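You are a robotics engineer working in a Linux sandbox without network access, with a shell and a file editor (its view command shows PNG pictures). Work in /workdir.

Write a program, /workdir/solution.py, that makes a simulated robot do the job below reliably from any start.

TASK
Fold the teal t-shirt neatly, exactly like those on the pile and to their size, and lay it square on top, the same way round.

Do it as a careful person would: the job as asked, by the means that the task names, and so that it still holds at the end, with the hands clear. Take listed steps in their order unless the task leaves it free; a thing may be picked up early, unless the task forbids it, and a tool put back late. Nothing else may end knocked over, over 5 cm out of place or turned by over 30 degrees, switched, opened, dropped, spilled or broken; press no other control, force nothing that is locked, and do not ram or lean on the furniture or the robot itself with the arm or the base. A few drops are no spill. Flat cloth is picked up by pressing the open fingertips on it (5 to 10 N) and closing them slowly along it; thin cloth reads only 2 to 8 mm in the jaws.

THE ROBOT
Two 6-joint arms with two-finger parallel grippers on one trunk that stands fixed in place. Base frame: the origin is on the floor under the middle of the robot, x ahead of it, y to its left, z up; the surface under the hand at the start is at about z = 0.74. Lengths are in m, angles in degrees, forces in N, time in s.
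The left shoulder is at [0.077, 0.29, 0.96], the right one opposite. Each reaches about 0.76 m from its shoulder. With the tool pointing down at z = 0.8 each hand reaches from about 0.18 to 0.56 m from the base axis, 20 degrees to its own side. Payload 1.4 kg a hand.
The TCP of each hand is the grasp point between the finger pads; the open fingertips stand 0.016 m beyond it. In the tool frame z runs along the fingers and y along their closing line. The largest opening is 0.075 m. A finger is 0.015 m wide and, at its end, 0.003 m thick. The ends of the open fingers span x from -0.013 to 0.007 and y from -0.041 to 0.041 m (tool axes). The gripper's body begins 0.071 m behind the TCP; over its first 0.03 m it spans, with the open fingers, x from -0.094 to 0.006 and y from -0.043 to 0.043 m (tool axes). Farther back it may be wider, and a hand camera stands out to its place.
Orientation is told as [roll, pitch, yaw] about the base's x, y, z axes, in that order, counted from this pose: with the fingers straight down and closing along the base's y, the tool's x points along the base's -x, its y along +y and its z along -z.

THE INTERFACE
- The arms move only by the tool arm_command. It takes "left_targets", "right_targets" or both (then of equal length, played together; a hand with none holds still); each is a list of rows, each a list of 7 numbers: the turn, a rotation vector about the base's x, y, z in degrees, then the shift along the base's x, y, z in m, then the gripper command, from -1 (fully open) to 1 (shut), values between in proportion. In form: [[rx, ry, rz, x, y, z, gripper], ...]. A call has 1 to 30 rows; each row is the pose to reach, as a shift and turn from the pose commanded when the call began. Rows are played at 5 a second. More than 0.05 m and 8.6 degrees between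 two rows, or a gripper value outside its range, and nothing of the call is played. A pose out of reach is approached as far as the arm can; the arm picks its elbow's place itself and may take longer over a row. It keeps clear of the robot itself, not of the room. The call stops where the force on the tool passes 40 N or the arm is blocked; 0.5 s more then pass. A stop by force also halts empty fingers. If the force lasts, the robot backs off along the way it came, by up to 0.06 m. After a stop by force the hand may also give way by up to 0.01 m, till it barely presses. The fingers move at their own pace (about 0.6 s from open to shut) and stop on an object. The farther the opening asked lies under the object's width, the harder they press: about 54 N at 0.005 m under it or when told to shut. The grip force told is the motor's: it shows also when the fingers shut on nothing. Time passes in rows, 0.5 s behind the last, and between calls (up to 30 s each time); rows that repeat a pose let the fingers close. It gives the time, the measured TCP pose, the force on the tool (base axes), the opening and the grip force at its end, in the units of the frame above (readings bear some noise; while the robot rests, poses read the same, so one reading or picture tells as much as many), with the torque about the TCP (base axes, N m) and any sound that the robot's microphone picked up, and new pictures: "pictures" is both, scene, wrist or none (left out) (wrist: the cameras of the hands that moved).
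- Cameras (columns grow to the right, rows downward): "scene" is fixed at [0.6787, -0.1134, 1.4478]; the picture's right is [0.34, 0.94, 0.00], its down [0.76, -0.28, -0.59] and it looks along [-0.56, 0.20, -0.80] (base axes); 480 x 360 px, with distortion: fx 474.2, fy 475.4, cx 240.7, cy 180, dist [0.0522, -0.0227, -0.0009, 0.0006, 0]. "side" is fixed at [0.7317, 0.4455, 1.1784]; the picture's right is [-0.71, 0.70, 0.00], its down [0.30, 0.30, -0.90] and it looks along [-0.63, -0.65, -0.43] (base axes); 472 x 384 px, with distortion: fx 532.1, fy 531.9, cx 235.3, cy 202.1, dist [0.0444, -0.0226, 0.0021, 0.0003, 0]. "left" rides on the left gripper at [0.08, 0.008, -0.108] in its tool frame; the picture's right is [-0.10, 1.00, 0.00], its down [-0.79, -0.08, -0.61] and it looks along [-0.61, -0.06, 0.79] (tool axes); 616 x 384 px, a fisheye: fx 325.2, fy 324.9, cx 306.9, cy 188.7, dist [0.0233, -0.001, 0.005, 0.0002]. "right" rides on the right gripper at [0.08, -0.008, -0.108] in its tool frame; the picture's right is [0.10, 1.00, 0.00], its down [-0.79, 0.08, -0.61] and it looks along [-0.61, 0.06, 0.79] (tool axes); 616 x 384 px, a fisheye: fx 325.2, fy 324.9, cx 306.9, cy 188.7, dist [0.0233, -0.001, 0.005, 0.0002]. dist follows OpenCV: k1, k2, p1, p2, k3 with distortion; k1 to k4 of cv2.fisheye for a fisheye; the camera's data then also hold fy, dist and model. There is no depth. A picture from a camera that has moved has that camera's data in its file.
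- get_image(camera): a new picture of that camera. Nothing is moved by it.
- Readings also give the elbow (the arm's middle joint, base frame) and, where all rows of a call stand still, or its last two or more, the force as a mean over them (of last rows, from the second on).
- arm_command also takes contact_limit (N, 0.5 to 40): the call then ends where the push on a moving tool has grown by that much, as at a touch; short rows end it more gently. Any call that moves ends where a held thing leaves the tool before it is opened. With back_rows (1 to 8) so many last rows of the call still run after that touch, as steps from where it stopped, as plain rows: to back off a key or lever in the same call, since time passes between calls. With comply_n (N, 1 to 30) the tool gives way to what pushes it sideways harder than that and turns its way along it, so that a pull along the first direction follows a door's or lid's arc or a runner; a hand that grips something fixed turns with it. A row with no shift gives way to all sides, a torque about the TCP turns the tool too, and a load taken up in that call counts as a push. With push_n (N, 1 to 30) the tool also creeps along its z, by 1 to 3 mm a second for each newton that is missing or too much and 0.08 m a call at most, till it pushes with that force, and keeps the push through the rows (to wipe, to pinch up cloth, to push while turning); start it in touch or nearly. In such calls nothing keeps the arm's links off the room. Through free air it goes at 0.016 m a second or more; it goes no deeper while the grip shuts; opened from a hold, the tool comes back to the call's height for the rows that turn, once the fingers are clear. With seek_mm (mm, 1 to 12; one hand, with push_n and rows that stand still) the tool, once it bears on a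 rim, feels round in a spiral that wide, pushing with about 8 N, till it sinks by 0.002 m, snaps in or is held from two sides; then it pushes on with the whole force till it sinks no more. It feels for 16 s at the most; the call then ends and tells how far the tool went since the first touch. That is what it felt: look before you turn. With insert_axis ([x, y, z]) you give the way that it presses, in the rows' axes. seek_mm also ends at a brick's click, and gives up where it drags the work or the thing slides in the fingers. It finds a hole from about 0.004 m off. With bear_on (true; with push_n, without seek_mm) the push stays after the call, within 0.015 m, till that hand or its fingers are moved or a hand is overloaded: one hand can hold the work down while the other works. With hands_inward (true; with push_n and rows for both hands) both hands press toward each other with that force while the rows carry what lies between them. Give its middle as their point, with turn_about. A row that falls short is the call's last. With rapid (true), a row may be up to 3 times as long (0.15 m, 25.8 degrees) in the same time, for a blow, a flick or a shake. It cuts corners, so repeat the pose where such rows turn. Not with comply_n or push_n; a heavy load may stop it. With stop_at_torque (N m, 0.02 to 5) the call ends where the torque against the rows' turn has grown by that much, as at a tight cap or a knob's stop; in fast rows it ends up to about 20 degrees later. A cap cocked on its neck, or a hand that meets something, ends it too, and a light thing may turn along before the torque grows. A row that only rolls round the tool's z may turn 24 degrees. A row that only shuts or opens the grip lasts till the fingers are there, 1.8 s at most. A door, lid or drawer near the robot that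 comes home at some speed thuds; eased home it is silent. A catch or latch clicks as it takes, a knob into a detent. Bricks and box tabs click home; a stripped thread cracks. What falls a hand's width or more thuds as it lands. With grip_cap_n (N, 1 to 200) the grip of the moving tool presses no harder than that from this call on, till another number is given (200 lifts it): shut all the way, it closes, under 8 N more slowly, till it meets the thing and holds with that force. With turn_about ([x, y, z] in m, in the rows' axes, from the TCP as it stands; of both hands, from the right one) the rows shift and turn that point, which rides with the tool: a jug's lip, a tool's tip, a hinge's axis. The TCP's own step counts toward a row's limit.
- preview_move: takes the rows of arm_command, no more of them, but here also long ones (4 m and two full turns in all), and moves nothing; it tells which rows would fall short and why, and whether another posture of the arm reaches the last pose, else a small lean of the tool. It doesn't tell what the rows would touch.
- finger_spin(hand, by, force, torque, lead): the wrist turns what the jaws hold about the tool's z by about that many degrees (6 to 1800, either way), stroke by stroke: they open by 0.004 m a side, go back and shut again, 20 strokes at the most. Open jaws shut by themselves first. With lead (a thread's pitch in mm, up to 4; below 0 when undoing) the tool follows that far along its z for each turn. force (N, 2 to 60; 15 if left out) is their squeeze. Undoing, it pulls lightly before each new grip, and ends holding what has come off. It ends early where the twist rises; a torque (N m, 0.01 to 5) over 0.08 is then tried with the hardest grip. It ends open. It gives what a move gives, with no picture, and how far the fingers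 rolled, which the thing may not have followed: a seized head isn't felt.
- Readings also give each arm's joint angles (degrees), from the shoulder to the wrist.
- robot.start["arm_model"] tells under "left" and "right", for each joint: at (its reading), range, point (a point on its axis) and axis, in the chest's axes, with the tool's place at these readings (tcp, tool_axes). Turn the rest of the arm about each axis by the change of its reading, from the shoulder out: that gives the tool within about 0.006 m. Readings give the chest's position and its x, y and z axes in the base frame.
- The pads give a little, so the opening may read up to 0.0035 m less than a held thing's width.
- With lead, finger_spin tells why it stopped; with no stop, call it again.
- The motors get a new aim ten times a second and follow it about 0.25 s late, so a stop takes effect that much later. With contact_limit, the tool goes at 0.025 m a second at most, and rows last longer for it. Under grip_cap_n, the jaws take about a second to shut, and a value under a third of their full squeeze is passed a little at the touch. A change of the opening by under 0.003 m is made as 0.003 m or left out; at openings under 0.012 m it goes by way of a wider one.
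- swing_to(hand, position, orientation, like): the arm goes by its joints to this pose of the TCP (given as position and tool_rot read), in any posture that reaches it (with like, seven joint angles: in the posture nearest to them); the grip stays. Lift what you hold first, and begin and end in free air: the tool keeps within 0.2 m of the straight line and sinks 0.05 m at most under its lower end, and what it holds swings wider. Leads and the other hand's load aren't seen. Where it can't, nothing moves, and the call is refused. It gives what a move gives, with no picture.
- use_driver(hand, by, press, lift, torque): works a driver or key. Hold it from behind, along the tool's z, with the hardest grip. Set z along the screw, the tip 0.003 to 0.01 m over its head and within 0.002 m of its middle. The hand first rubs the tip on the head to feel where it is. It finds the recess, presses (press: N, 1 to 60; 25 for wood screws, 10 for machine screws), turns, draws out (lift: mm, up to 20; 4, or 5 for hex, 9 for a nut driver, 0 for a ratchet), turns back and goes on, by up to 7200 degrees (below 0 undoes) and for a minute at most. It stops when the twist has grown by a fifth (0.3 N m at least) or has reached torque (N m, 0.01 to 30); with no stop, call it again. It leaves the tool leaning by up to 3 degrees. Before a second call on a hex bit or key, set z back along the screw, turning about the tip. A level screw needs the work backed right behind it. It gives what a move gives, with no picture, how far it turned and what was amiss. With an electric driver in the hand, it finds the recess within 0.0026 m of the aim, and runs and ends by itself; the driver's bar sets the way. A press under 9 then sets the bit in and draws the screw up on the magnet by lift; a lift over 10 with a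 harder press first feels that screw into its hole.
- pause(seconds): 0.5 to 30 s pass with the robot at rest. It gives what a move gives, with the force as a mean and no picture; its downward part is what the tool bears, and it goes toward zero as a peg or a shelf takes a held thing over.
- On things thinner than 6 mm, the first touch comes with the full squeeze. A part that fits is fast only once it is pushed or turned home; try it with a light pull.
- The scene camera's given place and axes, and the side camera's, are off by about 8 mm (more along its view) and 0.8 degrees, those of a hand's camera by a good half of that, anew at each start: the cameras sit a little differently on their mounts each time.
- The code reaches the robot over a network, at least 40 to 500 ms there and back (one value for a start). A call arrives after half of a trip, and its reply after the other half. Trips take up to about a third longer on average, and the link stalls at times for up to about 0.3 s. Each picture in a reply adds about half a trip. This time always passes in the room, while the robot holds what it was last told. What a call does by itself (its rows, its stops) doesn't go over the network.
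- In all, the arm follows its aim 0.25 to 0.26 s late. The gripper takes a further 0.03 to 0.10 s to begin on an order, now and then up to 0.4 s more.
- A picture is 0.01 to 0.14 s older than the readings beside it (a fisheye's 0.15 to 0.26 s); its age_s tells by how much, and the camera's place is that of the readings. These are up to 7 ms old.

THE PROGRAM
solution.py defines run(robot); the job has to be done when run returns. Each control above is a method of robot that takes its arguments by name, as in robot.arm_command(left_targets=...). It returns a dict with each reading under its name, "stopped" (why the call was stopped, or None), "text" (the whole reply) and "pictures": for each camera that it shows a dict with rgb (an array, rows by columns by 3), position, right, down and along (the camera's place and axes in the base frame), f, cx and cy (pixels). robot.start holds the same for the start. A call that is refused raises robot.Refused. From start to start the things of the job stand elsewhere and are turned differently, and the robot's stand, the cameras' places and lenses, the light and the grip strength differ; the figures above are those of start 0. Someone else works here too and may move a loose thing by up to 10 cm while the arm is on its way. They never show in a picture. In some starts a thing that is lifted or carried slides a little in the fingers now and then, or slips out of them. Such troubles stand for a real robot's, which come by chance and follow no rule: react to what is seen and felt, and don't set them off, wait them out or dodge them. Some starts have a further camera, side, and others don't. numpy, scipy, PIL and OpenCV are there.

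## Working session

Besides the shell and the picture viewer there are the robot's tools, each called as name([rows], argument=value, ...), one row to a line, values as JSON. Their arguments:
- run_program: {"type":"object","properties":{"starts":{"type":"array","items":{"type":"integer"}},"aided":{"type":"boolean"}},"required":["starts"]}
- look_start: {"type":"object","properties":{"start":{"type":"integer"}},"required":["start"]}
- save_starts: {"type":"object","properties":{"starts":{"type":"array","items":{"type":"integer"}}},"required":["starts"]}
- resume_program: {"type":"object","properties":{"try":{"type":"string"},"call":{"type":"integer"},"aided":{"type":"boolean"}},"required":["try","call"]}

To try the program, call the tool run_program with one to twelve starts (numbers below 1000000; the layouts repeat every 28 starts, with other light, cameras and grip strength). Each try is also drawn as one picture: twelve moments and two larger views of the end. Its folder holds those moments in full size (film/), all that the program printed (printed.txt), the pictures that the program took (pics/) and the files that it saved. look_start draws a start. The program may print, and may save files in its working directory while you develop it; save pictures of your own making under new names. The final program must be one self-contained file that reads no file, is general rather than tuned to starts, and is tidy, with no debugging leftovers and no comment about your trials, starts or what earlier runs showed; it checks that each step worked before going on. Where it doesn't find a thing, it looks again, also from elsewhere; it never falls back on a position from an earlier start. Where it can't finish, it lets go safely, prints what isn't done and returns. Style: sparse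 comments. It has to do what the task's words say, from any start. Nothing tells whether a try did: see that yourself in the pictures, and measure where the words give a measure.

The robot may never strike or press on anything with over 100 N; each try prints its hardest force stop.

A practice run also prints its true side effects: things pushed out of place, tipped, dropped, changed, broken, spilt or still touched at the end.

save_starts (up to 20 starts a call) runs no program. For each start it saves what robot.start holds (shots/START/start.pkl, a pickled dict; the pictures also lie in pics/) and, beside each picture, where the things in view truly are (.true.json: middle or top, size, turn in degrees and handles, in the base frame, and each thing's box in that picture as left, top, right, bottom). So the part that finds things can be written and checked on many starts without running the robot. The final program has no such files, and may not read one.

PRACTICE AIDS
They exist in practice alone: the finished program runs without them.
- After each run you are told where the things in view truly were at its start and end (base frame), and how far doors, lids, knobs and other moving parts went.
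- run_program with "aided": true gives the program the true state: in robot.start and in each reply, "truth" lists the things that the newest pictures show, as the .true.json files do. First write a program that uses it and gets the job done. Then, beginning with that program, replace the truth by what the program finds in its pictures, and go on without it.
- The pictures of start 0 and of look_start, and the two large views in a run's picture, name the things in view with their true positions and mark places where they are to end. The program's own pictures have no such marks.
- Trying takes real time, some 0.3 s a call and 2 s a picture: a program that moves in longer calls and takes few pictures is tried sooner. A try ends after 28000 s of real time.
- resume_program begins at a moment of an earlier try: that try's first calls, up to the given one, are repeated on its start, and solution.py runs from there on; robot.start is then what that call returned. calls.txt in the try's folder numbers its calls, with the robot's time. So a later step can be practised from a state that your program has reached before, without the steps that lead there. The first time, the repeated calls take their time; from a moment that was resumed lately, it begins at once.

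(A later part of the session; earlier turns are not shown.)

```bash
cd /workdir/dev && cat pile.py survey.py alt.py hooks.py devlog.py var.py sheets.py raw.py
```

```text
# ---------------------------------------------------------------- the pile and the table

class Pile:
    """The pile's top shirt: a frame at the middle of its lower fold that points to the collar, its size and height."""

    def __init__(self, frame, size, top):
        self.frame, self.size, self.top = frame, size, top
        self.middle = frame.at(size[0] / 2, 0, top)
        self.outline = frame.world(box(*size))

    def shadow(self, views):
        """The outline of the table's part that the pile hides from these views."""
        corners = [self.outline] + [v.position[:2] + (self.outline - v.position[:2]) * (v.position[2] - TABLE)
                                    / max(v.position[2] - self.top, 0.05) for v in views]
        return cv2.convexHull(np.vstack(corners).astype(np.float32), clockwise=True)[:, 0].astype(float)


def side_of(point):
    return "left" if point[1] > 0 else "right"


def print_on(view, points):
    """Where white print shows among points on teal cloth."""
    red = view.sample(view.rgb[..., 0], points)
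    return (red > 2 * np.median(red) + 15) & (view.sample(view.warmth, points) < 0.8 * np.median(view.warmth[view.wood]))


def views_over(robot, middle):
    """Two views down on a place, from either side of it."""
    hand = side_of(middle)
    out = middle - robot.arms[hand].points[0]
    frame = Frame(*middle[:2], np.arctan2(out[1], out[0]))
    return [robot.look({hand: Aim(frame.at(0, s * 0.02, middle[2] + 0.19), frame.tool(-90 * s, -8))})[0]
            for s in (SIDE[hand], -SIDE[hand])]


def level_of(views, middle):
    """The height at which two views of a place agree best."""
    span = np.arange(-0.07, 0.07, 0.002)

    def likeness(z):
        a, b = (v.sample(v.grey, Frame(*middle[:2], 0).grid(span, span, z)) for v in views)
        both = (a > 0) & (b > 0)
        return np.corrcoef(a[both], b[both])[0, 1] if both.mean() > 0.2 else -1

    return max(np.arange(TABLE + 0.01, TABLE + 0.16, 0.002), key=likeness)


def measure_pile(views, middle, shirt):
    """The pile from two views down on it; None if it does not show."""
    top = level_of(views, middle)
    frame, score = Cover(views, top - 0.01, shirt).find(box(*FOLDED), np.arange(-90, 90, 4))
    fit = fit_shape(rims(views, top - 0.006), box, frame, FOLDED, (0.003, 0.003), top_only=True)
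    note("pile", score, top, fit and fit[1])  # dev
    if score < 0.5 or fit is None:
        return None
    frame, size = fit
    u, v = np.arange(0.015, size[0] - 0.015, 0.002), np.arange(-0.07, 0.07, 0.002)
    ink = sum(print_on(view, frame.grid(u, v, top)) for view in views).sum(1)
    if ink @ (u - size[0] / 2) > 0:  # the print lies below the collar, toward the fold
        frame = frame.moved(size[0], 0, np.pi)
    return Pile(frame, size, top)


def find_pile(robot, views, shirt):
    """Looks for the pile beside the shirt's outline, from farther out each time."""
    for y, yaw in ((0.36, 10), (0.5, 35), (0.2, 0)):
        views += robot.look({hand: Aim([0.28, SIDE[hand] * y, 1.0], orientation(0, 0, SIDE[hand] * yaw)) for hand in HANDS})
        frame, score = Cover(views, TABLE + 0.04, shirt).find(box(*FOLDED), np.arange(-90, 90, 10))
        middle = frame.at(FOLDED[0] / 2, 0, TABLE + 0.06)
        pile = score > 0.35 and measure_pile(views_over(robot, middle), middle, shirt)
        if pile:
            return pile
    raise Unfinished("the pile was not found")


class Table:
    """How far each place lies inside the table's top."""

    STEP = 0.005

    def __init__(self, views, shirt):
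        grid, votes = table_grid(self.STEP, TABLE), 0
        for view in views:
            warm = view.warmth > 0.6 * np.percentile(view.warmth[view.wood], 75)
            kind = np.where(view.teal, 1, np.where(warm, 1, -1) * (view.grey > 70))
            votes = votes + view.sample(kind, grid) / np.linalg.norm(grid - view.position, axis=2) ** 3
        top = cv2.morphologyEx(np.uint8((votes > 0) | covered(grid, shirt)), cv2.MORPH_CLOSE, np.ones((5, 5), np.uint8))
        self.corner, self.depths = grid[0, 0, :2], self.STEP * cv2.distanceTransform(top, cv2.DIST_L2, 3)

    def depth(self, points):
        cells = np.clip(np.round((points - self.corner) / self.STEP).astype(int), 0, np.array(self.depths.shape) - 1)
        return self.depths[cells[..., 0], cells[..., 1]]


# ---------------------------------------------------------------- finding the shirt

# Hand poses for the calibration: x, y on the hand's side, z, lean, twist.
SURVEY = [(.27, .14, .98, 0, 0), (.30, .11, .86, 0, 10), (.40, .27, .90, 0, 0), (.53, .24, .90, 25, 0), (.27, .20, .90, 18, -15)]


def facing(hand, target, x, y, z, lean, twist):
    """A pose on the hand's own side from which its camera faces a point."""
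    tip = np.array([x, SIDE[hand] * y, z])
    out = tip - [0.06, SIDE[hand] * 0.3, z]
    bearing = np.arctan2(out[1], out[0])
    heading = np.arctan2(*(target[:2] - tip[:2])[::-1]) + SIDE[hand] * np.radians(twist)
    heading = bearing + np.clip(wrap(heading - bearing), -1.9, 1.9)
    return Aim(tip, turn(heading * UP) @ TOOL_DOWN).tilted(np.cross(out, UP) / np.linalg.norm(out), lean)


def survey(robot):
    """Finds the flat shirt and calibrates both arms on its outline; gives its frame and the views."""
    views = [View(robot.reply, arm) for arm in robot.arms.values()]
    for y in (0.14, 0.3, 0.2, None):
        shirt, score = Cover(views, CLOTH).find(PATTERN, np.arange(-180, 180, 6))
        if score > 0.5:
            for pose in SURVEY:
                views += robot.look({hand: facing(hand, shirt.at(0.2, 0), *pose) for hand in HANDS})
            shirt = calibrate(robot.arms, views, shirt)
            for hand in HANDS:
                robot.refresh(hand)
            if shirt:
                return shirt, views
        if y:
            views = robot.look({hand: Aim([0.28, SIDE[hand] * y, 1.0], TOOL_DOWN) for hand in HANDS})
    raise Unfinished("no flat teal t-shirt was found")


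def flat():
    return PATTERN


def one_side(low, high):
    return np.vstack([[0, low], [SHOULDER, high], PATTERN[7:]])


def both_sides(start, low, high, collar):
    return np.vstack([[start, low], [SHOULDER, high], PATTERN[7:12] + [0, collar], [SHOULDER, -high], [start, -low]])


# The stages of the fold: outline, its sizes and their slack, the height of the rim.
STAGES = {"flat": (flat, (), (), CLOTH),
          "one side": (one_side, (.093, .093), (.005, .005), CLOTH + .002),
          "strip": (both_sides, (0, .093, .093, 0), (.003, .005, .005, .003), CLOTH + .006),
          "packet": (both_sides, (.21, .093, .093, 0), (.008, .005, .005, .003), CLOTH + .011)}


class Shirt:
    """The shirt as it lies: its stage, the frame of its flat pattern and its outline in that frame."""

    def __init__(self, stage, frame, sizes=()):
        self.stage, self.frame, self.sizes = stage, frame, sizes
        self.shape, self.level = STAGES[stage][0](*sizes), STAGES[stage][3]
        self.outline = frame.world(self.shape)
        self.centre = (self.shape[0, 0] + NECK) / 2
        self.middle = frame.at(self.centre, 0)

    def placed(self, middle, angle):
        return Shirt(self.stage, Frame(*middle[:2], angle).moved(-self.centre, 0), self.sizes)

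    def still_there(self, views, pile):
        points, way = rims(views, self.level, pile.shadow(views))
        off = np.abs(nearest_edge(points[:, :2], self.outline)[0])
        off = off[(off < 0.12) & (np.linalg.norm(way[:, :2], axis=1) * (self.level - TABLE) < -0.016 * way[:, 2])]
        note("still", (off < 0.015).sum(), len(off))  # dev
        return (off < 0.015).sum() >= 0.6 * len(off)

    def face_up(self, views):
        grid = self.frame.grid(self.centre + np.arange(-0.07, 0.07, 0.002), np.arange(-0.06, 0.06, 0.002), TABLE + 0.025)
        ink = max(print_on(view, grid).mean() for view in views)
        note("ink", round(ink, 3))  # dev
        return ink > 0.03


def recognise(views, pile, angle):
    """The stage that fits the views best, and the area that does not fit it."""
    hidden, found = pile.shadow(views), []
    for stage, (outline, sizes, slack, level) in STAGES.items():
        cover = Cover(views, level, hidden)
        frame, score = cover.find(outline(*sizes), np.degrees(angle) + np.arange(-40, 41, 4))
        fit = score > 0.3 and fit_shape(rims(views, level, hidden), outline, frame, sizes, slack)
        if fit:
            shirt = Shirt(stage, *fit)
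            found.append((shirt, cover.misfit(shirt.outline)))
    note("stages", [(s.stage, round(m * 1e4)) for s, m in found])  # dev
    return min(found, key=lambda pair: pair[1], default=(None, np.inf))


def overview(robot, point):
    frame = Frame(*point[:2], 0)
    return robot.look({hand: Aim(frame.at(0, side * 0.19, 0.97), frame.tool(-80 * side)) for hand, side in SIDE.items()})


def locate(robot, pile, expected):
    """Looks at the shirt where it should be, then again over where it is."""
    for ahead in (-0.03, -0.03, -0.12, 0.06):
        views = overview(robot, expected.middle + [ahead, 0, 0])
        shirt, misfit = recognise(views, pile, expected.frame.angle)
        picture(views, shirt, expected.frame)  # dev
        if shirt and misfit < 0.006 and np.linalg.norm(shirt.middle - expected.middle) < 0.13:
            shirt.turned = shirt.stage == "packet" and shirt.face_up(views)
            return shirt
        expected = shirt or expected
    raise Unfinished("the shirt does not lie as any stage of the fold should")

def spread(robot, pile, hand, u, start, force):
    aim = next(a for a in (Aim(pile.frame.at(u, 0, pile.top + P.get("sz", 0.008)), pile.frame.tool(0, lean), start) for lean in range(0, 50, 3)) if robot.reaches(hand, a) and robot.reaches(hand, a.but(0.07 * UP)))
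    robot.travel({hand: aim.but(0.07 * UP)})
    robot.move({hand: aim.but(0.02 * UP), "rows": 2}, {hand: aim.but(press=force), "rows": 3}, {}, {hand: aim.but(press=force, opening=0.075), "rows": 6}, {},
               {hand: aim.but(0.02 * UP, opening=0.075), "rows": 2}, {hand: aim.but(0.07 * UP, opening=0.075)})


def carry(robot, shirt, pile, hand):
    side, crease = SIDE[hand], shirt.sizes[0]
    frame, yaw = shirt.frame.moved(crease, 0), -90 * side
    leans = take_edge(robot, shirt, pile, {hand: frame}, {hand: yaw})
    if not leans:
        return False
    lean, over = leans[hand], P.get("os", 0)
    path = [trailing(robot, hand, pile.frame, -yaw, lean, u - over, pile.top + z, tilt, pile.top)
            for u, z, tilt in P.get("path", [(.28, .24, 10), (.26, .20, 10), (.20, .12, 25), (.13, .06, 30), (.07, .035, 30), (.01, .02, 30)])]
    grip, height = robot.aims[hand].but(press=0), path[0].tip[2] + 0.015
    base = robot.arms[hand].points[0]
    inward = (base - grip.tip) * [1, 1, 0]
    upright = Aim(grip.tip, frame.tool(yaw, lean), 0)
    lifted = [robot.near(hand, upright.but(shift)) for shift in (0.13 * UP, (height - grip.tip[2]) * UP + 0.1 * inward / np.linalg.norm(inward))]
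    between = (lifted[1].tip + path[0].tip) / 2
    between += (base - between) * [1, 1, 0] * max(0, 1 - 0.42 / np.linalg.norm((base - between)[:2]))
    turned = robot.near(hand, Aim(between, pile.frame.tool(0, lean), 0))
    robot.move({hand: grip.but(0.03 * UP), "rows": 2}, *[{hand: aim} for aim in lifted + [turned, path[0]]])
    if P.get("watch"):
        robot.travel({'left': eye(robot, 'left', [0.3, -0.1, 0.93], path[0].tip, 55)}); snapu(robot, 'left', 'ready')
    if P.get("rapid"):
        robot.move(*[{hand: aim} for aim in path[1:]], {}, pace=0.14, rapid=True)
    else:
        robot.move(*[{hand: aim} for aim in path[1:]], pace=0.049)
    u = pile.frame.axes[:, 0]
    if over:
        robot.move({hand: path[-1].but(over * u)}, pace=0.02)
    for _ in range(P.get("jig", 0)):
        robot.move(*[{hand: path[-1].but(s * 0.02 * u)} for s in (1, -1, 1, -1, 0)], pace=0.045)
    robot.move(*let_go(robot, {hand: -u}, 0.04, 0.035, 0.1))
    if P.get("spread"):
        SHOTS['before'] = rect(views_over(robot, pile.middle + 0.02 * UP)[0], pile.frame, pile.top + 0.02, -0.05, 0.26, 0.14, 0.001, [box(*pile.size)])
        for at, start in P["spread"]:
            spread(robot, pile, hand, at, start, P.get("spf", 3))
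    return True

P={};RAW=[];SHOTS={}
def note(*a): RAW[0].say('>',*a)
def rect(view,frame,z,u0,u1,half,res=0.00125,lines=()):
    g=frame.grid(np.arange(u1,u0,-res),np.arange(half,-half,-res),z);im=view.sample(view.rgb,g).astype(np.uint8)[:,:,::-1].copy()
    for l in lines: cv2.polylines(im,[np.int32(np.c_[half-l[:,1],u1-l[:,0]]/res)],True,(0,0,255),1)
    return im
def picture(views,shirt,frame):
    st=shirt.stage if shirt else 'none';f=shirt.frame if shirt else frame;z=shirt.level+0.004 if shirt else CLOTH;L=[shirt.shape] if shirt else []
    u0,half={'packet':(0.16,0.14),'strip':(-0.04,0.14)}.get(st,(-0.04,0.3));res=0.001 if st=='packet' else 0.0016
    a,b=(rect(v,f,z,u0,0.47,half,res,L) for v in views);k=a.shape[1]//2;im=np.hstack([a[:,:k],b[:,k:]])
    SHOTS[st+'+'*sum(k.startswith(st) for k in SHOTS)*(st=='packet')]=im;t=RAW[0].truth()
    if t and st in('strip','packet'): note('TRUE',st,t['top_z'],(f.local(np.array(t['own_corners']+[t['neck']]))*1e3).round().astype(int).tolist())
def eye(robot,h,p,target,lean):
    p=np.array(p);return robot.near(h,Aim(p,turn(np.arctan2(*(target-p)[1::-1])*UP)@orientation(0,-lean,0)))
def snapu(robot,h,name):
    r=robot.robot.get_image(camera=h);SHOTS[name]=r['pictures'][h]['rgb'][::-1,::-1,::-1][60:,128:488].copy()
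def hanging(robot,hand,pile,name):
    if not P.get('watch'): return
    if name=='hang': return
    a=robot.aims[hand].tip
    robot.travel({'left':eye(robot,'left',[0.5,0.05,0.92],a,50)});snapu(robot,'left',name)
def ending(robot,pile):
    h=side_of(pile.middle);views=views_over(robot,pile.middle+0.02*UP);top=level_of(views,pile.middle)
    B=[box(*pile.size)];SHOTS['end']=np.hstack([rect(v,pile.frame,pile.top+0.02,-0.05,0.26,0.14,0.001,B) for v in views[:P.get('nv',1)]])
    m=pile.middle;robot.travel({h:robot.near(h,Aim([0.25,-0.5,1.05],TOOL_DOWN))})
    robot.travel({'left':eye(robot,'left',[m[0]+0.02,max(m[1]+0.24,-0.17),0.87],m,42)});snapu(robot,'left','side')
    t=RAW[0].truth()
    if t:
        p=max([t for _,_,r in RAW[0].log for t in r.get('truth') or [] if t['name'].startswith('folded')][::-1],key=lambda t:t['centre'][2])
        f=Frame(*p['centre'][:2],np.radians(p['yaw']+90));L=lambda k:(f.local(np.array(t[k]))*1e3).round().astype(int).tolist()
        note('TRUE end top',t['top_z'],'c',L('centre'),'neck',L('neck'),'cor',L('corners'),'own',L('own_corners'),t['lies_open'],'moved',(f.local(np.array(max([t for t in RAW[0].start['truth']+RAW[0].log[17][2].get('truth',[]) if t['name'].startswith('folded')],key=lambda t:t['centre'][2])['centre']))*-1e3).round())
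def sheet():
    ims=[SHOTS[k] for k in P.get('show') or ('strip','packet','packet+','packet++','packet+++','ready','before','end','side') if k in SHOTS]
    if ims: cv2.imwrite('sheet.png',np.hstack([cv2.resize(i,(int(i.shape[1]*260/i.shape[0]),260),interpolation=cv2.INTER_AREA) for i in ims]))
def experiment(raw):
    RAW.append(raw);P.update(VARIANTS.get(None,{}));P.update(VARIANTS.get(number(raw),{}))
    try: fold_and_stack(Robot(raw))
    finally: sheet()


import time as _time, pickle as _pickle
class Logged:
    def __init__(s,robot):
        s.r=robot;s.start=robot.start;s.Refused=robot.Refused;s.log=[('start',{},robot.start)];s.f=open('trace.txt','w');s.n=0
    def say(s,*a): print(*a,file=s.f,flush=True)
    def __getattr__(s,name):
        def call(**kw):
            t=_time.time();r=getattr(s.r,name)(**kw);s.n+=1;s.log.append((name,kw,r))
            line='#%d %s t=%s wall %.0f %s'%(s.n,name,r.get('t'),_time.time()-t,r.get('stopped') or '')
            for h in HANDS:
                if h+'_targets' in kw and name=='arm_command':
                    line+=' | %s n%d %s F%s w%.1f g%.0f'%(h[0],len(kw[h+'_targets']),np.round(r[h+'_position'],3).tolist(),np.round(r[h+'_contact_force']).astype(int).tolist(),r[h+'_gripper_width']*1e3,r[h+'_grip_force'])
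            for l in r['text'].split('\n'):
                k=l.split(':')[0]
                if not any(k.endswith(x) for x in ('position','tool_rot','force','torque','width','angles','elbow','axes','z of')) and k!='t': line+='\n      ! '+l[:250]
            s.say(line);return r
        return call
    def truth(s):
        for _,_,r in s.log[::-1]:
            for t in r.get('truth') or []:
                if t['name']=='teal t-shirt': return t
    def save(s): _pickle.dump(s.log,open('log.pkl','wb'))
def layout(robot):
    c=[t for t in robot.start['truth'] if t['name']=='teal t-shirt'][0]['centre'][:2]
    L=[[0.448,0.027],[0.503,0.077],[0.555,0.153],[0.432,0.071],[0.507,0.106],[0.485,0.113],[0.513,-0.094],[0.464,0.094],[0.537,0.097],[0.464,0.131],[0.484,0.074],[0.457,0.138],[0.48,-0.055],[0.474,0.005],[0.477,-0.042],[0.476,0.078],[0.574,0.123],[0.448,0.002],[0.487,0.001],[0.486,-0.007],[0.458,0.11],[0.516,0.046],[0.519,0.052],[0.537,0.06],[0.49,0.125],[0.423,-0.094],[0.44,0.122],[0.494,-0.035]]
    return int(np.linalg.norm(np.array(L)-c,axis=1).argmin())

def topview(views,frame,name,z=CLOTH,lines=(),half=0.28,top=0.5,low=-0.06):
    u,v=np.meshgrid(np.arange(top,low,-0.001),np.arange(half,-half,-0.001),indexing='ij')
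    P=np.dstack([frame.world(np.dstack([u,v])),np.full_like(u,z)]);ims=[]
    for w in views:
        im=w.sample(w.rgb,P).astype(np.uint8)[:,:,::-1].copy()
        for l in lines: cv2.polylines(im,[np.int32(np.c_[(half-np.array(l)[:,1])*1000,(top-np.array(l)[:,0])*1000])],True,(0,0,255),1)
        ims.append(im)
    cv2.imwrite(name+'.png',np.hstack(ims))
def tr(raw,frame,tag=''):
    t=raw.truth()
    if t: raw.say('TRUTH',tag,{k:((frame.local(np.array(v))*1000).round().astype(int).tolist() if k in('own_corners','neck') else v) for k,v in t.items() if k not in('name','corners','box')})
def run(raw):
    raw=Logged(raw);np.set_printoptions(suppress=True,linewidth=200,precision=4)
    try: experiment(raw)
    except Exception:
        import traceback;raw.say(traceback.format_exc());print(traceback.format_exc().strip().split("\n")[-1][-100:])
    finally: raw.save()
VARIANTS={None: {'F': 1, 'watch': 1, 'rho': 10, 'deep': 0.9, 'show': ('packet', 'ready', 'before', 'end', 'side')}, 45: {'rapid': 1}, 73: {'rapid': 1}, 101: {'os': 0.05}, 129: {'os': 0.05}, 157: {'jig': 2}, 185: {'jig': 2}, 213: {'spread': [(0.16, 0.01), (0.1, 0.01)]}, 241: {'spread': [(0.16, 0.01), (0.1, 0.01)]}, 269: {'spread': [(0.16, 0.035), (0.16, 0.035), (0.1, 0.035)]}, 297: {'spread': [(0.16, 0.035), (0.16, 0.035), (0.1, 0.035)]}}
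import sys,glob,os,re,cv2,numpy as np
R=sorted(os.listdir('/workdir/runs'))[-1][:3];pat=sys.argv[1] if len(sys.argv)>1 else 'TRUE end|SHIRT (strip|packet)'
ds=sorted(glob.glob(f'/workdir/runs/{R}_start*'),key=lambda d:int(d.split('start')[1]));ims=[]
for d in ds:
    n=d.split('start')[1]
    if os.path.exists(d+'/trace.txt'):
        for l in open(d+'/trace.txt'):
            if re.search(pat+r'|Error|>.Unfinished',l): print(n,l.strip()[:210])
    if os.path.exists(d+'/sheet.png'):
        im=cv2.imread(d+'/sheet.png');cv2.putText(im,n,(3,18),0,0.7,(0,0,255),2);ims.append(im)
w=max(i.shape[1] for i in ims);c=max(1,2000//w);ims=[np.pad(i,((0,2),(0,w-i.shape[1]),(0,0))) for i in ims]
while len(ims)%c: ims.append(ims[0]*0)
cv2.imwrite('/tmp/g.png',np.vstack([np.hstack(ims[i:i+c]) for i in range(0,len(ims),c)]))
import sys,re,pickle,cv2,numpy as np
# usage: raw.py run pattern starts... : wrist pictures of the call before the first line that matches
R,pat=sys.argv[1:3];rows=[]
for s in sys.argv[3:]:
    d=f'/workdir/runs/{R}_start{s}';L=pickle.load(open(d+'/log.pkl','rb'));n=0
    for l in open(d+'/trace.txt'):
        if l[0]=='#': n=int(l[1:].split()[0])
        if re.search(pat,l): break
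    while not L[n][2].get('pictures'): n-=1
    P=L[n][2]['pictures'];ims=[P[h]['rgb'][:270,60:556,::-1] for h in('left','right') if h in P]
    r=np.ascontiguousarray(np.hstack(ims+[ims[0]*0]*(2-len(ims))));cv2.putText(r,s,(3,18),0,0.7,(0,0,255),2);rows.append(r)
if len(rows)%2: rows.append(rows[0]*0)
cv2.imwrite('/tmp/a.png',np.vstack([np.hstack(rows[i:i+2]) for i in range(0,len(rows),2)]))
```

```bash
cd /workdir/dev && cat job.py
```

```text
# ---------------------------------------------------------------- making room

CUFF = np.array([0.325, 0.218])  # where the inner finger presses to pinch a sleeve
HAND_ROOM = box(0.40, 0.52)
NEAREST_PINCH = 0.27  # nearer than this the hands meet the robot's own stand


def strain(robot, table, pile, places, angle, slack=0.0):
    """How far the arms must stretch to fold a shirt with its hem at each place; infinite without room for it."""
    def at(points):
        return places[:, None] + Frame(0, 0, angle).world(points)

    border = np.vstack([np.linspace(a, b, 12) for a, b in zip(HAND_ROOM, np.roll(HAND_ROOM, -1, 0))])
    beside = np.abs(pile.frame.local(at(border)) - [pile.size[0] / 2, 0]) - pile.size / 2
    room = ((np.linalg.norm(np.maximum(beside, 0), axis=2).min(1) > 0.03 - slack)
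            & (table.depth(at(PATTERN)).min(1) > 0.025 - slack)
            & (at([[0.04, 0.075], [0.04, -0.075]])[..., 0].min(1) > NEAREST_PINCH + 0.012 - slack))
    cost = 0.01 * angle ** 2
    for hand, side in SIDE.items():
        spots = at(np.array([CUFF, [CUFF[0], -0.02], [0.37, 0.075]]) * [1, side])
        cost = cost + (np.maximum(np.linalg.norm(spots - robot.arms[hand].points[0, :2], axis=2) - 0.47, 0) ** 2).sum(1)
    return np.where(room, cost, np.inf)


def best_place(robot, table, pile, shirt):
    """A frame with room to fold in, within easy reach and not far from the shirt."""
    places = Frame(0, 0, 0).grid(np.arange(0.2, 0.42, 0.005), np.arange(-0.25, 0.25, 0.01), 0)[..., :2].reshape(-1, 2)
    best = np.inf, None
    for angle in np.radians(np.arange(-20, 21, 2)):
        way = places + Frame(0, 0, angle).world([0.22, 0]) - shirt.frame.world([0.22, 0])
        costs = (strain(robot, table, pile, places, angle) + 0.12 * np.linalg.norm(way, axis=1)
                 + 0.04 * abs(wrap(angle - shirt.frame.angle)))
        if costs.min() < best[0]:
            best = costs.min(), Frame(*places[costs.argmin()], angle)
    if best[1] is None:
        raise Unfinished("there is no room to fold the shirt")
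    return best


def touching(robot, hand, frame, u, v, yaw=0, least=0):
    """A pose with both fingertips on the cloth that leans no more than it takes to get there; None if out of reach."""
    poses = (Aim(frame.at(u, v, TABLE + 0.001 + 0.005 * np.sin(np.radians(lean))), frame.tool(yaw, lean))
             for lean in range(least, 43, 3))
    return next((aim for aim in poses if robot.reaches(hand, aim)), None)


def each(aims, shift=0.0, rows=1, **changes):
    return {**{hand: aim.but(shift, **changes) for hand, aim in aims.items()}, "rows": rows}


def approach(robot, shirt, pile, aims):
    """Brings the hands over their aims; False if the shirt is no longer under them."""
    over = {hand: robot.near(hand, aim.but(0.07 * UP)) for hand, aim in aims.items()}
    arrived = robot.travel({hand: over.get(hand, resting(hand)) for hand in HANDS})
    return arrived and shirt.still_there(robot.views(*aims), pile)


def handholds(robot, shirt, goal):
    """Spots for the left and right hand from which the shirt is drawn to the goal with the least cloth pushed ahead."""
    cloth = Frame(0, 0, 0).grid(np.arange(0.01, 0.44, 0.02), np.arange(-0.25, 0.26, 0.02), 0)
    cloth = cloth[covered(cloth, shirt.shape)][:, :2]
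    way = shirt.frame.local(goal.world(cloth)) - cloth
    way /= np.linalg.norm(way, axis=1)[:, None] + 1e-9
    friction = np.r_[way.mean(0), (cloth[:, 0] * way[:, 1] - cloth[:, 1] * way[:, 0]).mean()]

    def pushed(pair):
        (a, b), (c, d) = pair
        pulls = (np.linalg.pinv([[1, 0, 1, 0], [0, 1, 0, 1], [-b, a, -d, c]]) @ friction).reshape(2, 2)
        sizes = np.linalg.norm(pulls, axis=1) + 1e-9
        ahead = pair + np.arange(0, 0.5, 0.01)[:, None, None] * pulls / sizes[:, None]
        return sizes @ (covered(ahead, shirt.shape).sum(0) + 5)

    @functools.cache
    def usable(hand, u, v):
        return all(f.at(u, v)[0] > NEAREST_PINCH and touching(robot, hand, f, u, v) for f in (shirt.frame, goal))

    spots = [(u, v) for u in (0.04, 0.08, 0.14, 0.22, 0.29, 0.36) for v in (0.11, 0.0, -0.11)
             if covered(np.array([[u, v - 0.05], [u, v + 0.05]]), shirt.shape).all()]
    pairs = [np.array([a, b]) for a in spots for b in spots if a[1] - b[1] > 0.2 or a[1] >= b[1] and abs(a[0] - b[0]) > 0.24]
    return next((pair for pair in sorted(pairs, key=pushed) if all(usable(h, *spot) for h, spot in zip(HANDS, pair))), None)


def slide(robot, shirt, pile, goal):
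    """Presses the shirt with both open hands and slides it to a frame."""
    start, spots = shirt.frame, handholds(robot, shirt, goal)
    note("slide", spots is not None and spots.ravel(), (start.local(goal.origin) * 1e3).round(), np.degrees(goal.angle - start.angle).round())  # dev
    if spots is None:
        raise Unfinished("the shirt lies out of reach")
    apart = (spots - spots.mean(0)) / np.linalg.norm(spots[0] - spots[1])
    ends = [{hand: touching(robot, hand, frame, *spot) for hand, spot in zip(HANDS, spots)} for frame in (start, goal)]
    taut = {hand: ends[1][hand].but(goal.axes[:, :2] @ (0.008 * out)) for hand, out in zip(HANDS, apart)}
    if approach(robot, shirt, pile, ends[0]):
        robot.move(each(ends[0], 0.007 * UP, 2), each(ends[0], rows=2, press=P.get("sf", 5)), {},
                   each(taut, rows=int(start.gap(goal, spots) / 0.015) + 2, press=P.get("sf", 5)), {})
        now = {hand: robot.aims[hand].but(press=0) for hand in HANDS}
        robot.move(each(now, 0.005 * UP, 2), each(now, 0.08 * UP))


# ---------------------------------------------------------------- folding

def pinch(robot, shirt, pile, aims, outward, span, force=6):
    """Presses one finger of each hand on its aim and draws the other up to it from outward; False if any holds nothing."""
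    wide = {hand: aim.but(outward[hand] * span / 2, opening=span) for hand, aim in aims.items()}
    shut = {hand: aim.but(outward[hand] * 0.002, opening=0) for hand, aim in aims.items()}
    if not approach(robot, shirt, pile, wide):
        return False
    done = robot.move(each(wide, 0.006 * UP, 3), each(wide, rows=2, press=force), {}, each(shut, rows=4, press=force), {"rows": 2})
    if done and all(robot.holds(hand) for hand in aims):
        return True
    robot.move(each(wide, rows=3), each(wide, 0.08 * UP))
    return False


def swing(robot, starts, ends, height, rows, fullness):
    """Carries the pinches over in an arc."""
    legs = []
    for t in np.linspace(0, 1, rows + 1)[1:]:
        k = (t + (1 - np.cos(t * np.pi)) / 2) / 2
        legs.append({})
        for hand, start in starts.items():
            aim = start.toward(ends[hand], k).but(opening=0)
            rise = (ends[hand].tip[2] - start.tip[2]) * (min(1, 3.5 * t) - k)
            legs[-1][hand] = aim.but(UP * (rise + height * abs(np.sin(t * np.pi)) ** fullness))
    return robot.move(*legs, pace=0.048)


def let_go(robot, onward, sweep, opening, lift=0.08):
    """Opens the pinches and strokes their tufts flat with the trailing finger."""
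    aims = {hand: robot.aims[hand].but(opening=opening, press=0) for hand in onward}
    for shift, up, rows in ((opening / 2 - 0.002, 0, 2), (sweep, 0, 3), (sweep - 0.01, lift, 3)):
        yield {**{hand: aim.but(onward[hand] * shift + up * UP) for hand, aim in aims.items()}, "rows": rows}


def fold_side(robot, shirt, pile, hand):
    """Takes a sleeve by its cuff and lays that side of the shirt over the back."""
    side, frame = SIDE[hand], shirt.frame
    outward = side * frame.axes[:, 1]
    start = touching(robot, hand, frame, CUFF[0], side * CUFF[1])
    if start is None:
        raise Unfinished(f"the {hand} hand cannot reach the sleeve")
    crease = pile.size[1] / 2 + P.get("vf", 0.011)
    end = start.but(tip=frame.at(CUFF[0] + P.get("du", 0.005), side * (2 * crease - CUFF[1]), TABLE + 0.014))
    for sweep in (0.045, 0.03, 0.01):
        farthest = robot.stretched(hand, end.but(-outward * sweep))
        if farthest:
            break
    else:
        raise Unfinished(f"the {hand} hand cannot reach across the shirt")
    note("side", hand, sweep, np.degrees(np.arccos(-farthest.axes[2, 2])).round(), np.degrees(np.arccos(-start.axes[2, 2])).round())  # dev
    if pinch(robot, shirt, pile, {hand: start}, {hand: outward}, 0.044):
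        swing(robot, {hand: start}, {hand: end.but(axes=farthest.axes)}, P.get("sH", 0.035), P.get("sn", 10), 0.6)
        robot.move(*let_go(robot, {hand: -outward}, sweep, 0.02))


def fold_hem(robot, shirt, pile):
    """Takes the hem in both hands and lays it on the shoulders."""
    frame, (hem, low, high, _) = shirt.frame, shirt.sizes
    onward, bite = frame.axes[:, 0], P.get("d", 0.04)
    crease = NECK - pile.size[0] - P.get("long", 0.002)
    starts, ends = {}, {}
    for hand, side in SIDE.items():
        starts[hand] = touching(robot, hand, frame, hem + bite, side * (low - P.get("inset", 0.018)), -90 * side, P.get("lean", 33))
        if starts[hand] is None:
            raise Unfinished(f"the {hand} hand cannot reach the hem")
        ends[hand] = starts[hand].but(tip=frame.at(2 * crease - hem - bite - 0.036, side * (high - P.get("inset2", 0.02)), TABLE + P.get("zend", 0.027)))
        tilts = (ends[hand].tilted(-frame.axes[:, 1], tilt) for tilt in range(P.get("tilt", 0), 50, 3))
        ends[hand] = next((aim for aim in tilts if robot.reaches(hand, aim.but(0.04 * onward))), None)
        if ends[hand] is None:
            raise Unfinished(f"the {hand} hand cannot reach the shoulders")
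    if pinch(robot, shirt, pile, starts, dict.fromkeys(HANDS, -onward), bite + P.get("out", 0.014), 5):
        swing(robot, starts, ends, P.get("H", 0.12), 14, 0.7)
        robot.move(*let_go(robot, dict.fromkeys(HANDS, onward), 0.04, P.get("op", 0.03)))


# ---------------------------------------------------------------- onto the pile

def launch_place(robot, table, pile, shirt, hand):
    """The packet as it should lie beside the pile, on the table and in reach, to be drawn up onto it."""
    side, best = SIDE[hand], (np.inf, None)
    for skew in np.radians(np.arange(-40, 41, 2)):
        line = pile.frame.moved(pile.size[0] / 2, -side * pile.size[1] / 2, skew)
        goal = shirt.placed(line.at(0, -side * (P.get("gap", 0.16) + 0.06 * abs(skew))), line.angle)
        tight = (np.maximum(0.19 - goal.outline[:, 0].min(), 0) + np.maximum(0.005 - table.depth(goal.outline).min(), 0)
                 + np.maximum(0.295 - goal.middle[0], 0))
        far = np.maximum(np.linalg.norm((goal.middle - robot.arms[hand].points[0])[:2]) - 0.49, 0)
        best = min(best, (0.05 * skew ** 2 + far ** 2 + tight, goal), key=lambda pair: pair[0])
    return best[1]


def shove_path(robot, shirt, hand, goal):
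    """Poses of the open hand on the packet's middle on its way to a goal; None if out of reach."""
    way, spin = goal.middle - shirt.middle, goal.frame.angle - shirt.frame.angle
    frames = [shirt.placed(shirt.middle + t * way, shirt.frame.angle + t * spin).frame for t in np.linspace(0, 1, 7)]
    best = np.inf, None
    for yaw in range(-180, 180, 15):
        ends = [touching(robot, hand, frame, shirt.centre, 0, yaw) for frame in frames[::6]]
        path = [None] if None in ends else [touching(robot, hand, frame, shirt.centre, 0, yaw) for frame in frames]
        if None not in path:
            rolls = np.array([robot.arms[hand].solve(aim.tcp, aim.axes)[0][5] for aim in path])
            if np.abs(np.diff(rolls)).max() < 1.5:
                best = min(best, (max(aim.axes[2, 2] for aim in path) + 0.1 * np.abs(rolls).max(), path), key=lambda pair: pair[0])
    return best[1]


def shove(robot, shirt, pile, hand, goal):
    """Presses the packet with one open hand and slides and turns it toward a goal; gives it as it should then lie."""
    spin = wrap(goal.frame.angle - shirt.frame.angle)
    spins = sorted((spin, spin - 2 * np.pi * np.sign(spin)), key=abs)[:1 + (abs(spin) > 2.5)]
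    easy = np.array([0.38, 0.03 * SIDE[hand], TABLE])
    halts = [(goal.middle, angle) for angle in spins] + [(easy, angle) for angle in spins + [spin / 2, 0]]
    for middle, angle in halts:
        goal = shirt.placed(middle, shirt.frame.angle + angle)
        path = shove_path(robot, shirt, hand, goal)
        if path:
            break
    else:
        raise Unfinished("the folded shirt lies out of reach")
    note("shove", (middle * 1e3).round(), np.degrees(angle).round(), [int(np.degrees(np.arccos(min(1, -a.axes[2, 2])))) for a in path])  # dev
    path = [aim.but(P.get("thick", 0.008) * UP, press=P.get("pf", 3)) for aim in path]
    if not approach(robot, shirt, pile, {hand: path[0].but(press=0)}):
        return shirt
    robot.move({hand: path[0].but(0.02 * UP, press=0), "rows": 2}, {hand: path[0], "rows": 3}, {},
               *[{hand: aim} for aim in path[1:]], {}, pace=0.02)
    now = robot.aims[hand].but(press=0)
    robot.move({hand: now.but(0.01 * UP), "rows": 2}, {hand: robot.near(hand, now.but(0.09 * UP))})
    return goal


def take_edge(robot, shirt, pile, frames, yaws, least=0):
    """Grips the packet's edge at frames that point into it; gives the hands' leans, None if one is empty."""
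    span, behind, wide, shut, leans = P.get("w", 0.06), {}, {}, {}, {}
    for hand, frame in frames.items():
        onward, across = frame.axes[:, 0], frame.axes[:, 1]
        for tilt, lean in ((tilt, lean) for tilt in range(P.get("rho", 20), -1, -5) for lean in range(least, 43, 3)):
            closing = turn(-np.radians(tilt) * across) @ onward
            bite = span * closing @ onward * P.get("deep", 0.85)
            tool = Aim(frame.at(0, 0, CLOTH + 0.005 * np.sin(np.radians(lean))), frame.tool(yaws[hand], lean)).tilted(-across, tilt)
            if robot.reaches(hand, tool) and robot.reaches(hand, tool.but(onward * bite)):
                break
        else:
            raise Unfinished("the folded shirt lies out of reach")
        wide[hand], shut[hand] = tool.but(closing * span / 2 - 0.003 * onward, opening=span), tool.but(onward * bite, opening=0)
        behind[hand], leans[hand] = wide[hand].but(-0.012 * onward), lean
        note("pick", hand, tilt, lean)  # dev
    if not approach(robot, shirt, pile, behind):
        return None
    done = robot.move(each(behind, 0.008 * UP, 3), each(behind, rows=2, press=3), each(wide, rows=2, press=3), {},
                      each(shut, rows=5, press=3), {"rows": 2})
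    if done and all(robot.holds(hand) for hand in frames):
        return leans
    robot.move(each(wide, rows=3), each(behind, 0.1 * UP))
    return None


def trailing(robot, hand, frame, yaw, lean, u, z, wanted, floor=TABLE, spare=0.0):
    """A pose over a frame's axis that the hand reaches, tilted along that axis as near to the wanted angle as can be."""
    choices = sorted(((tilt, more) for tilt in range(-60, 71, 5) for more in range(-40, 41, 5)),
                     key=lambda c: abs(c[0] - wanted) + 2 * abs(c[1]))
    aims = (Aim(frame.at(u, 0, z), frame.tool(yaw, lean + more), 0).tilted(-frame.axes[:, 1], tilt) for tilt, more in choices)
    back = spare * (UP / 2 - frame.axes[:, 0])
    aim = next((aim for aim in aims if robot.reaches(hand, aim, floor) and robot.reaches(hand, aim.but(back), floor)), None)
    if aim is None:
        raise Unfinished(f"the {hand} hand cannot reach {frame.at(u, 0, z).round(2)}")
    return aim


def turn_over(robot, shirt, pile):
    """Lifts the packet by the corners of its fold and lays it on its other face; gives it as it should then lie."""
    crease, low = shirt.sizes[:2]
    across = {hand: side * (low - P.get("cin", 0.025)) for hand, side in SIDE.items()}
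    frames = {hand: shirt.frame.moved(crease, v) for hand, v in across.items()}
    yaws = {hand: -90 * side for hand, side in SIDE.items()}
    goal = shirt.placed(shirt.frame.at(2 * crease - shirt.centre + 0.02, 0), shirt.frame.angle + np.pi)
    legs = [{hand: trailing(robot, hand, frames[hand], yaws[hand], 33, u, TABLE + z, tilt) for hand in HANDS}
            for u, z, tilt in ((0.04, 0.03, 20), (0.0, 0.13, 15))]
    ends = {hand: goal.frame.moved(crease, -v) for hand, v in across.items()}
    legs += [{hand: trailing(robot, hand, ends[hand], -yaws[hand], 33, u, TABLE + z, tilt, spare=0.04 * (u < 0.05)) for hand in HANDS}
             for u, z, tilt in P.get("flip", ((0.16, .23, 0), (.24, .24, 0), (.24, .20, 5), (.20, .13, 15), (.13, .06, 20), (.07, .035, 20), (.015, .02, 20)))]
    if not take_edge(robot, shirt, pile, frames, yaws, 33):
        return shirt
    robot.move(*legs)
    robot.move(*let_go(robot, dict.fromkeys(HANDS, -goal.frame.axes[:, 0]), 0.035, 0.035))
    return goal


def haul(robot, shirt, pile, hand):
    """Drags the packet by its edge up onto the pile; False if the hand found nothing to hold."""
    side, half = SIDE[hand], (shirt.sizes[1] + shirt.sizes[2]) / 2
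    first = shirt.frame.moved(shirt.centre + P.get("gu", 0), 0, -side * np.pi / 2)
    last = pile.frame.moved(pile.size[0] / 2 + P.get("gu", 0), 0, -side * np.pi / 2)
    leans = take_edge(robot, shirt, pile, {hand: first.moved(-half, 0)}, {hand: 90 * side})
    if not leans:
        return False
    length = np.linalg.norm(last.origin - first.origin)
    track = CubicHermiteSpline([0, 1], [first.origin, last.origin], [-length * first.axes[:, 0], -length * last.axes[:, 0]])
    path = []
    for t, z, tilt in P.get("up", [(0.04, -.03, 20), (.12, .03, 25), (.3, .08, 30), (.55, .075, 35), (.8, .05, 35), (1, .025, 35)]):
        frame = Frame(*track(t)[:2], np.arctan2(*-track(t, 1)[1::-1]))
        path.append(trailing(robot, hand, frame, 90 * side, leans[hand], P.get("gin", 0.015) - half + 0.03 * (t < 0.1), pile.top + z, tilt, pile.top, 0.035 * (t == 1)))
    note("haul", [np.degrees(np.arcsin(a.axes[:, 2] @ last.axes[:, :2])).round().tolist() for a in path])  # dev
    if P.get("watch"):  # dev
        robot.move(*[{hand: aim} for aim in path[:-2]], pace=P.get("pace", 0.03))  # dev
        hanging(robot, hand, pile, "ready")  # dev
        path = path[-2:]  # dev
    robot.move(*[{hand: aim} for aim in path], pace=P.get("pace", 0.03))
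    robot.move(*let_go(robot, {hand: -last.axes[:, 0]}, 0.03, 0.035, 0.06))
    return True


def fold_and_stack(robot):
    frame, views = survey(robot)
    pile = find_pile(robot, views, frame.world(PATTERN))
    table = Table(views, frame.world(PATTERN))
    slides, shirt, hand = 0, Shirt("flat", frame), side_of(pile.middle)
    for _ in range(14):
        shirt = locate(robot, pile, shirt)
        frame = shirt.frame
        note("SHIRT", shirt.stage, (shirt.middle[:2] * 1e3).round(), np.degrees(frame.angle).round(1), (np.array(shirt.sizes) * 1e3).round())  # dev
        if shirt.stage == "flat":
            least, goal = best_place(robot, table, pile, shirt)
            if strain(robot, table, pile, frame.origin[None, :2], frame.angle, 0.012)[0] > least + 0.015 and slides < 3:
                slide(robot, shirt, pile, goal)
                shirt, slides = Shirt("flat", goal), slides + 1
            else:
                fold_side(robot, shirt, pile, "left")
        elif shirt.stage == "one side":
            fold_side(robot, shirt, pile, "right")
        elif shirt.stage == "strip":
            fold_hem(robot, shirt, pile)
        elif P.get("F"):  # dev
            if carry(robot, shirt, pile, hand):  # dev
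                ending(robot, pile)  # dev
                break  # dev
        elif not shirt.turned:
            shirt = turn_over(robot, shirt, pile)
        else:
            goal = launch_place(robot, table, pile, shirt, hand)
            note("launch", np.degrees(goal.frame.angle - pile.frame.angle).round(), (goal.frame.gap(frame, shirt.shape) * 1e3).round())  # dev
            if goal.frame.gap(frame, shirt.shape) > 0.04:
                shirt = shove(robot, shirt, pile, hand, goal)
            elif haul(robot, shirt, pile, hand):
                ending(robot, pile)  # dev
                break
```

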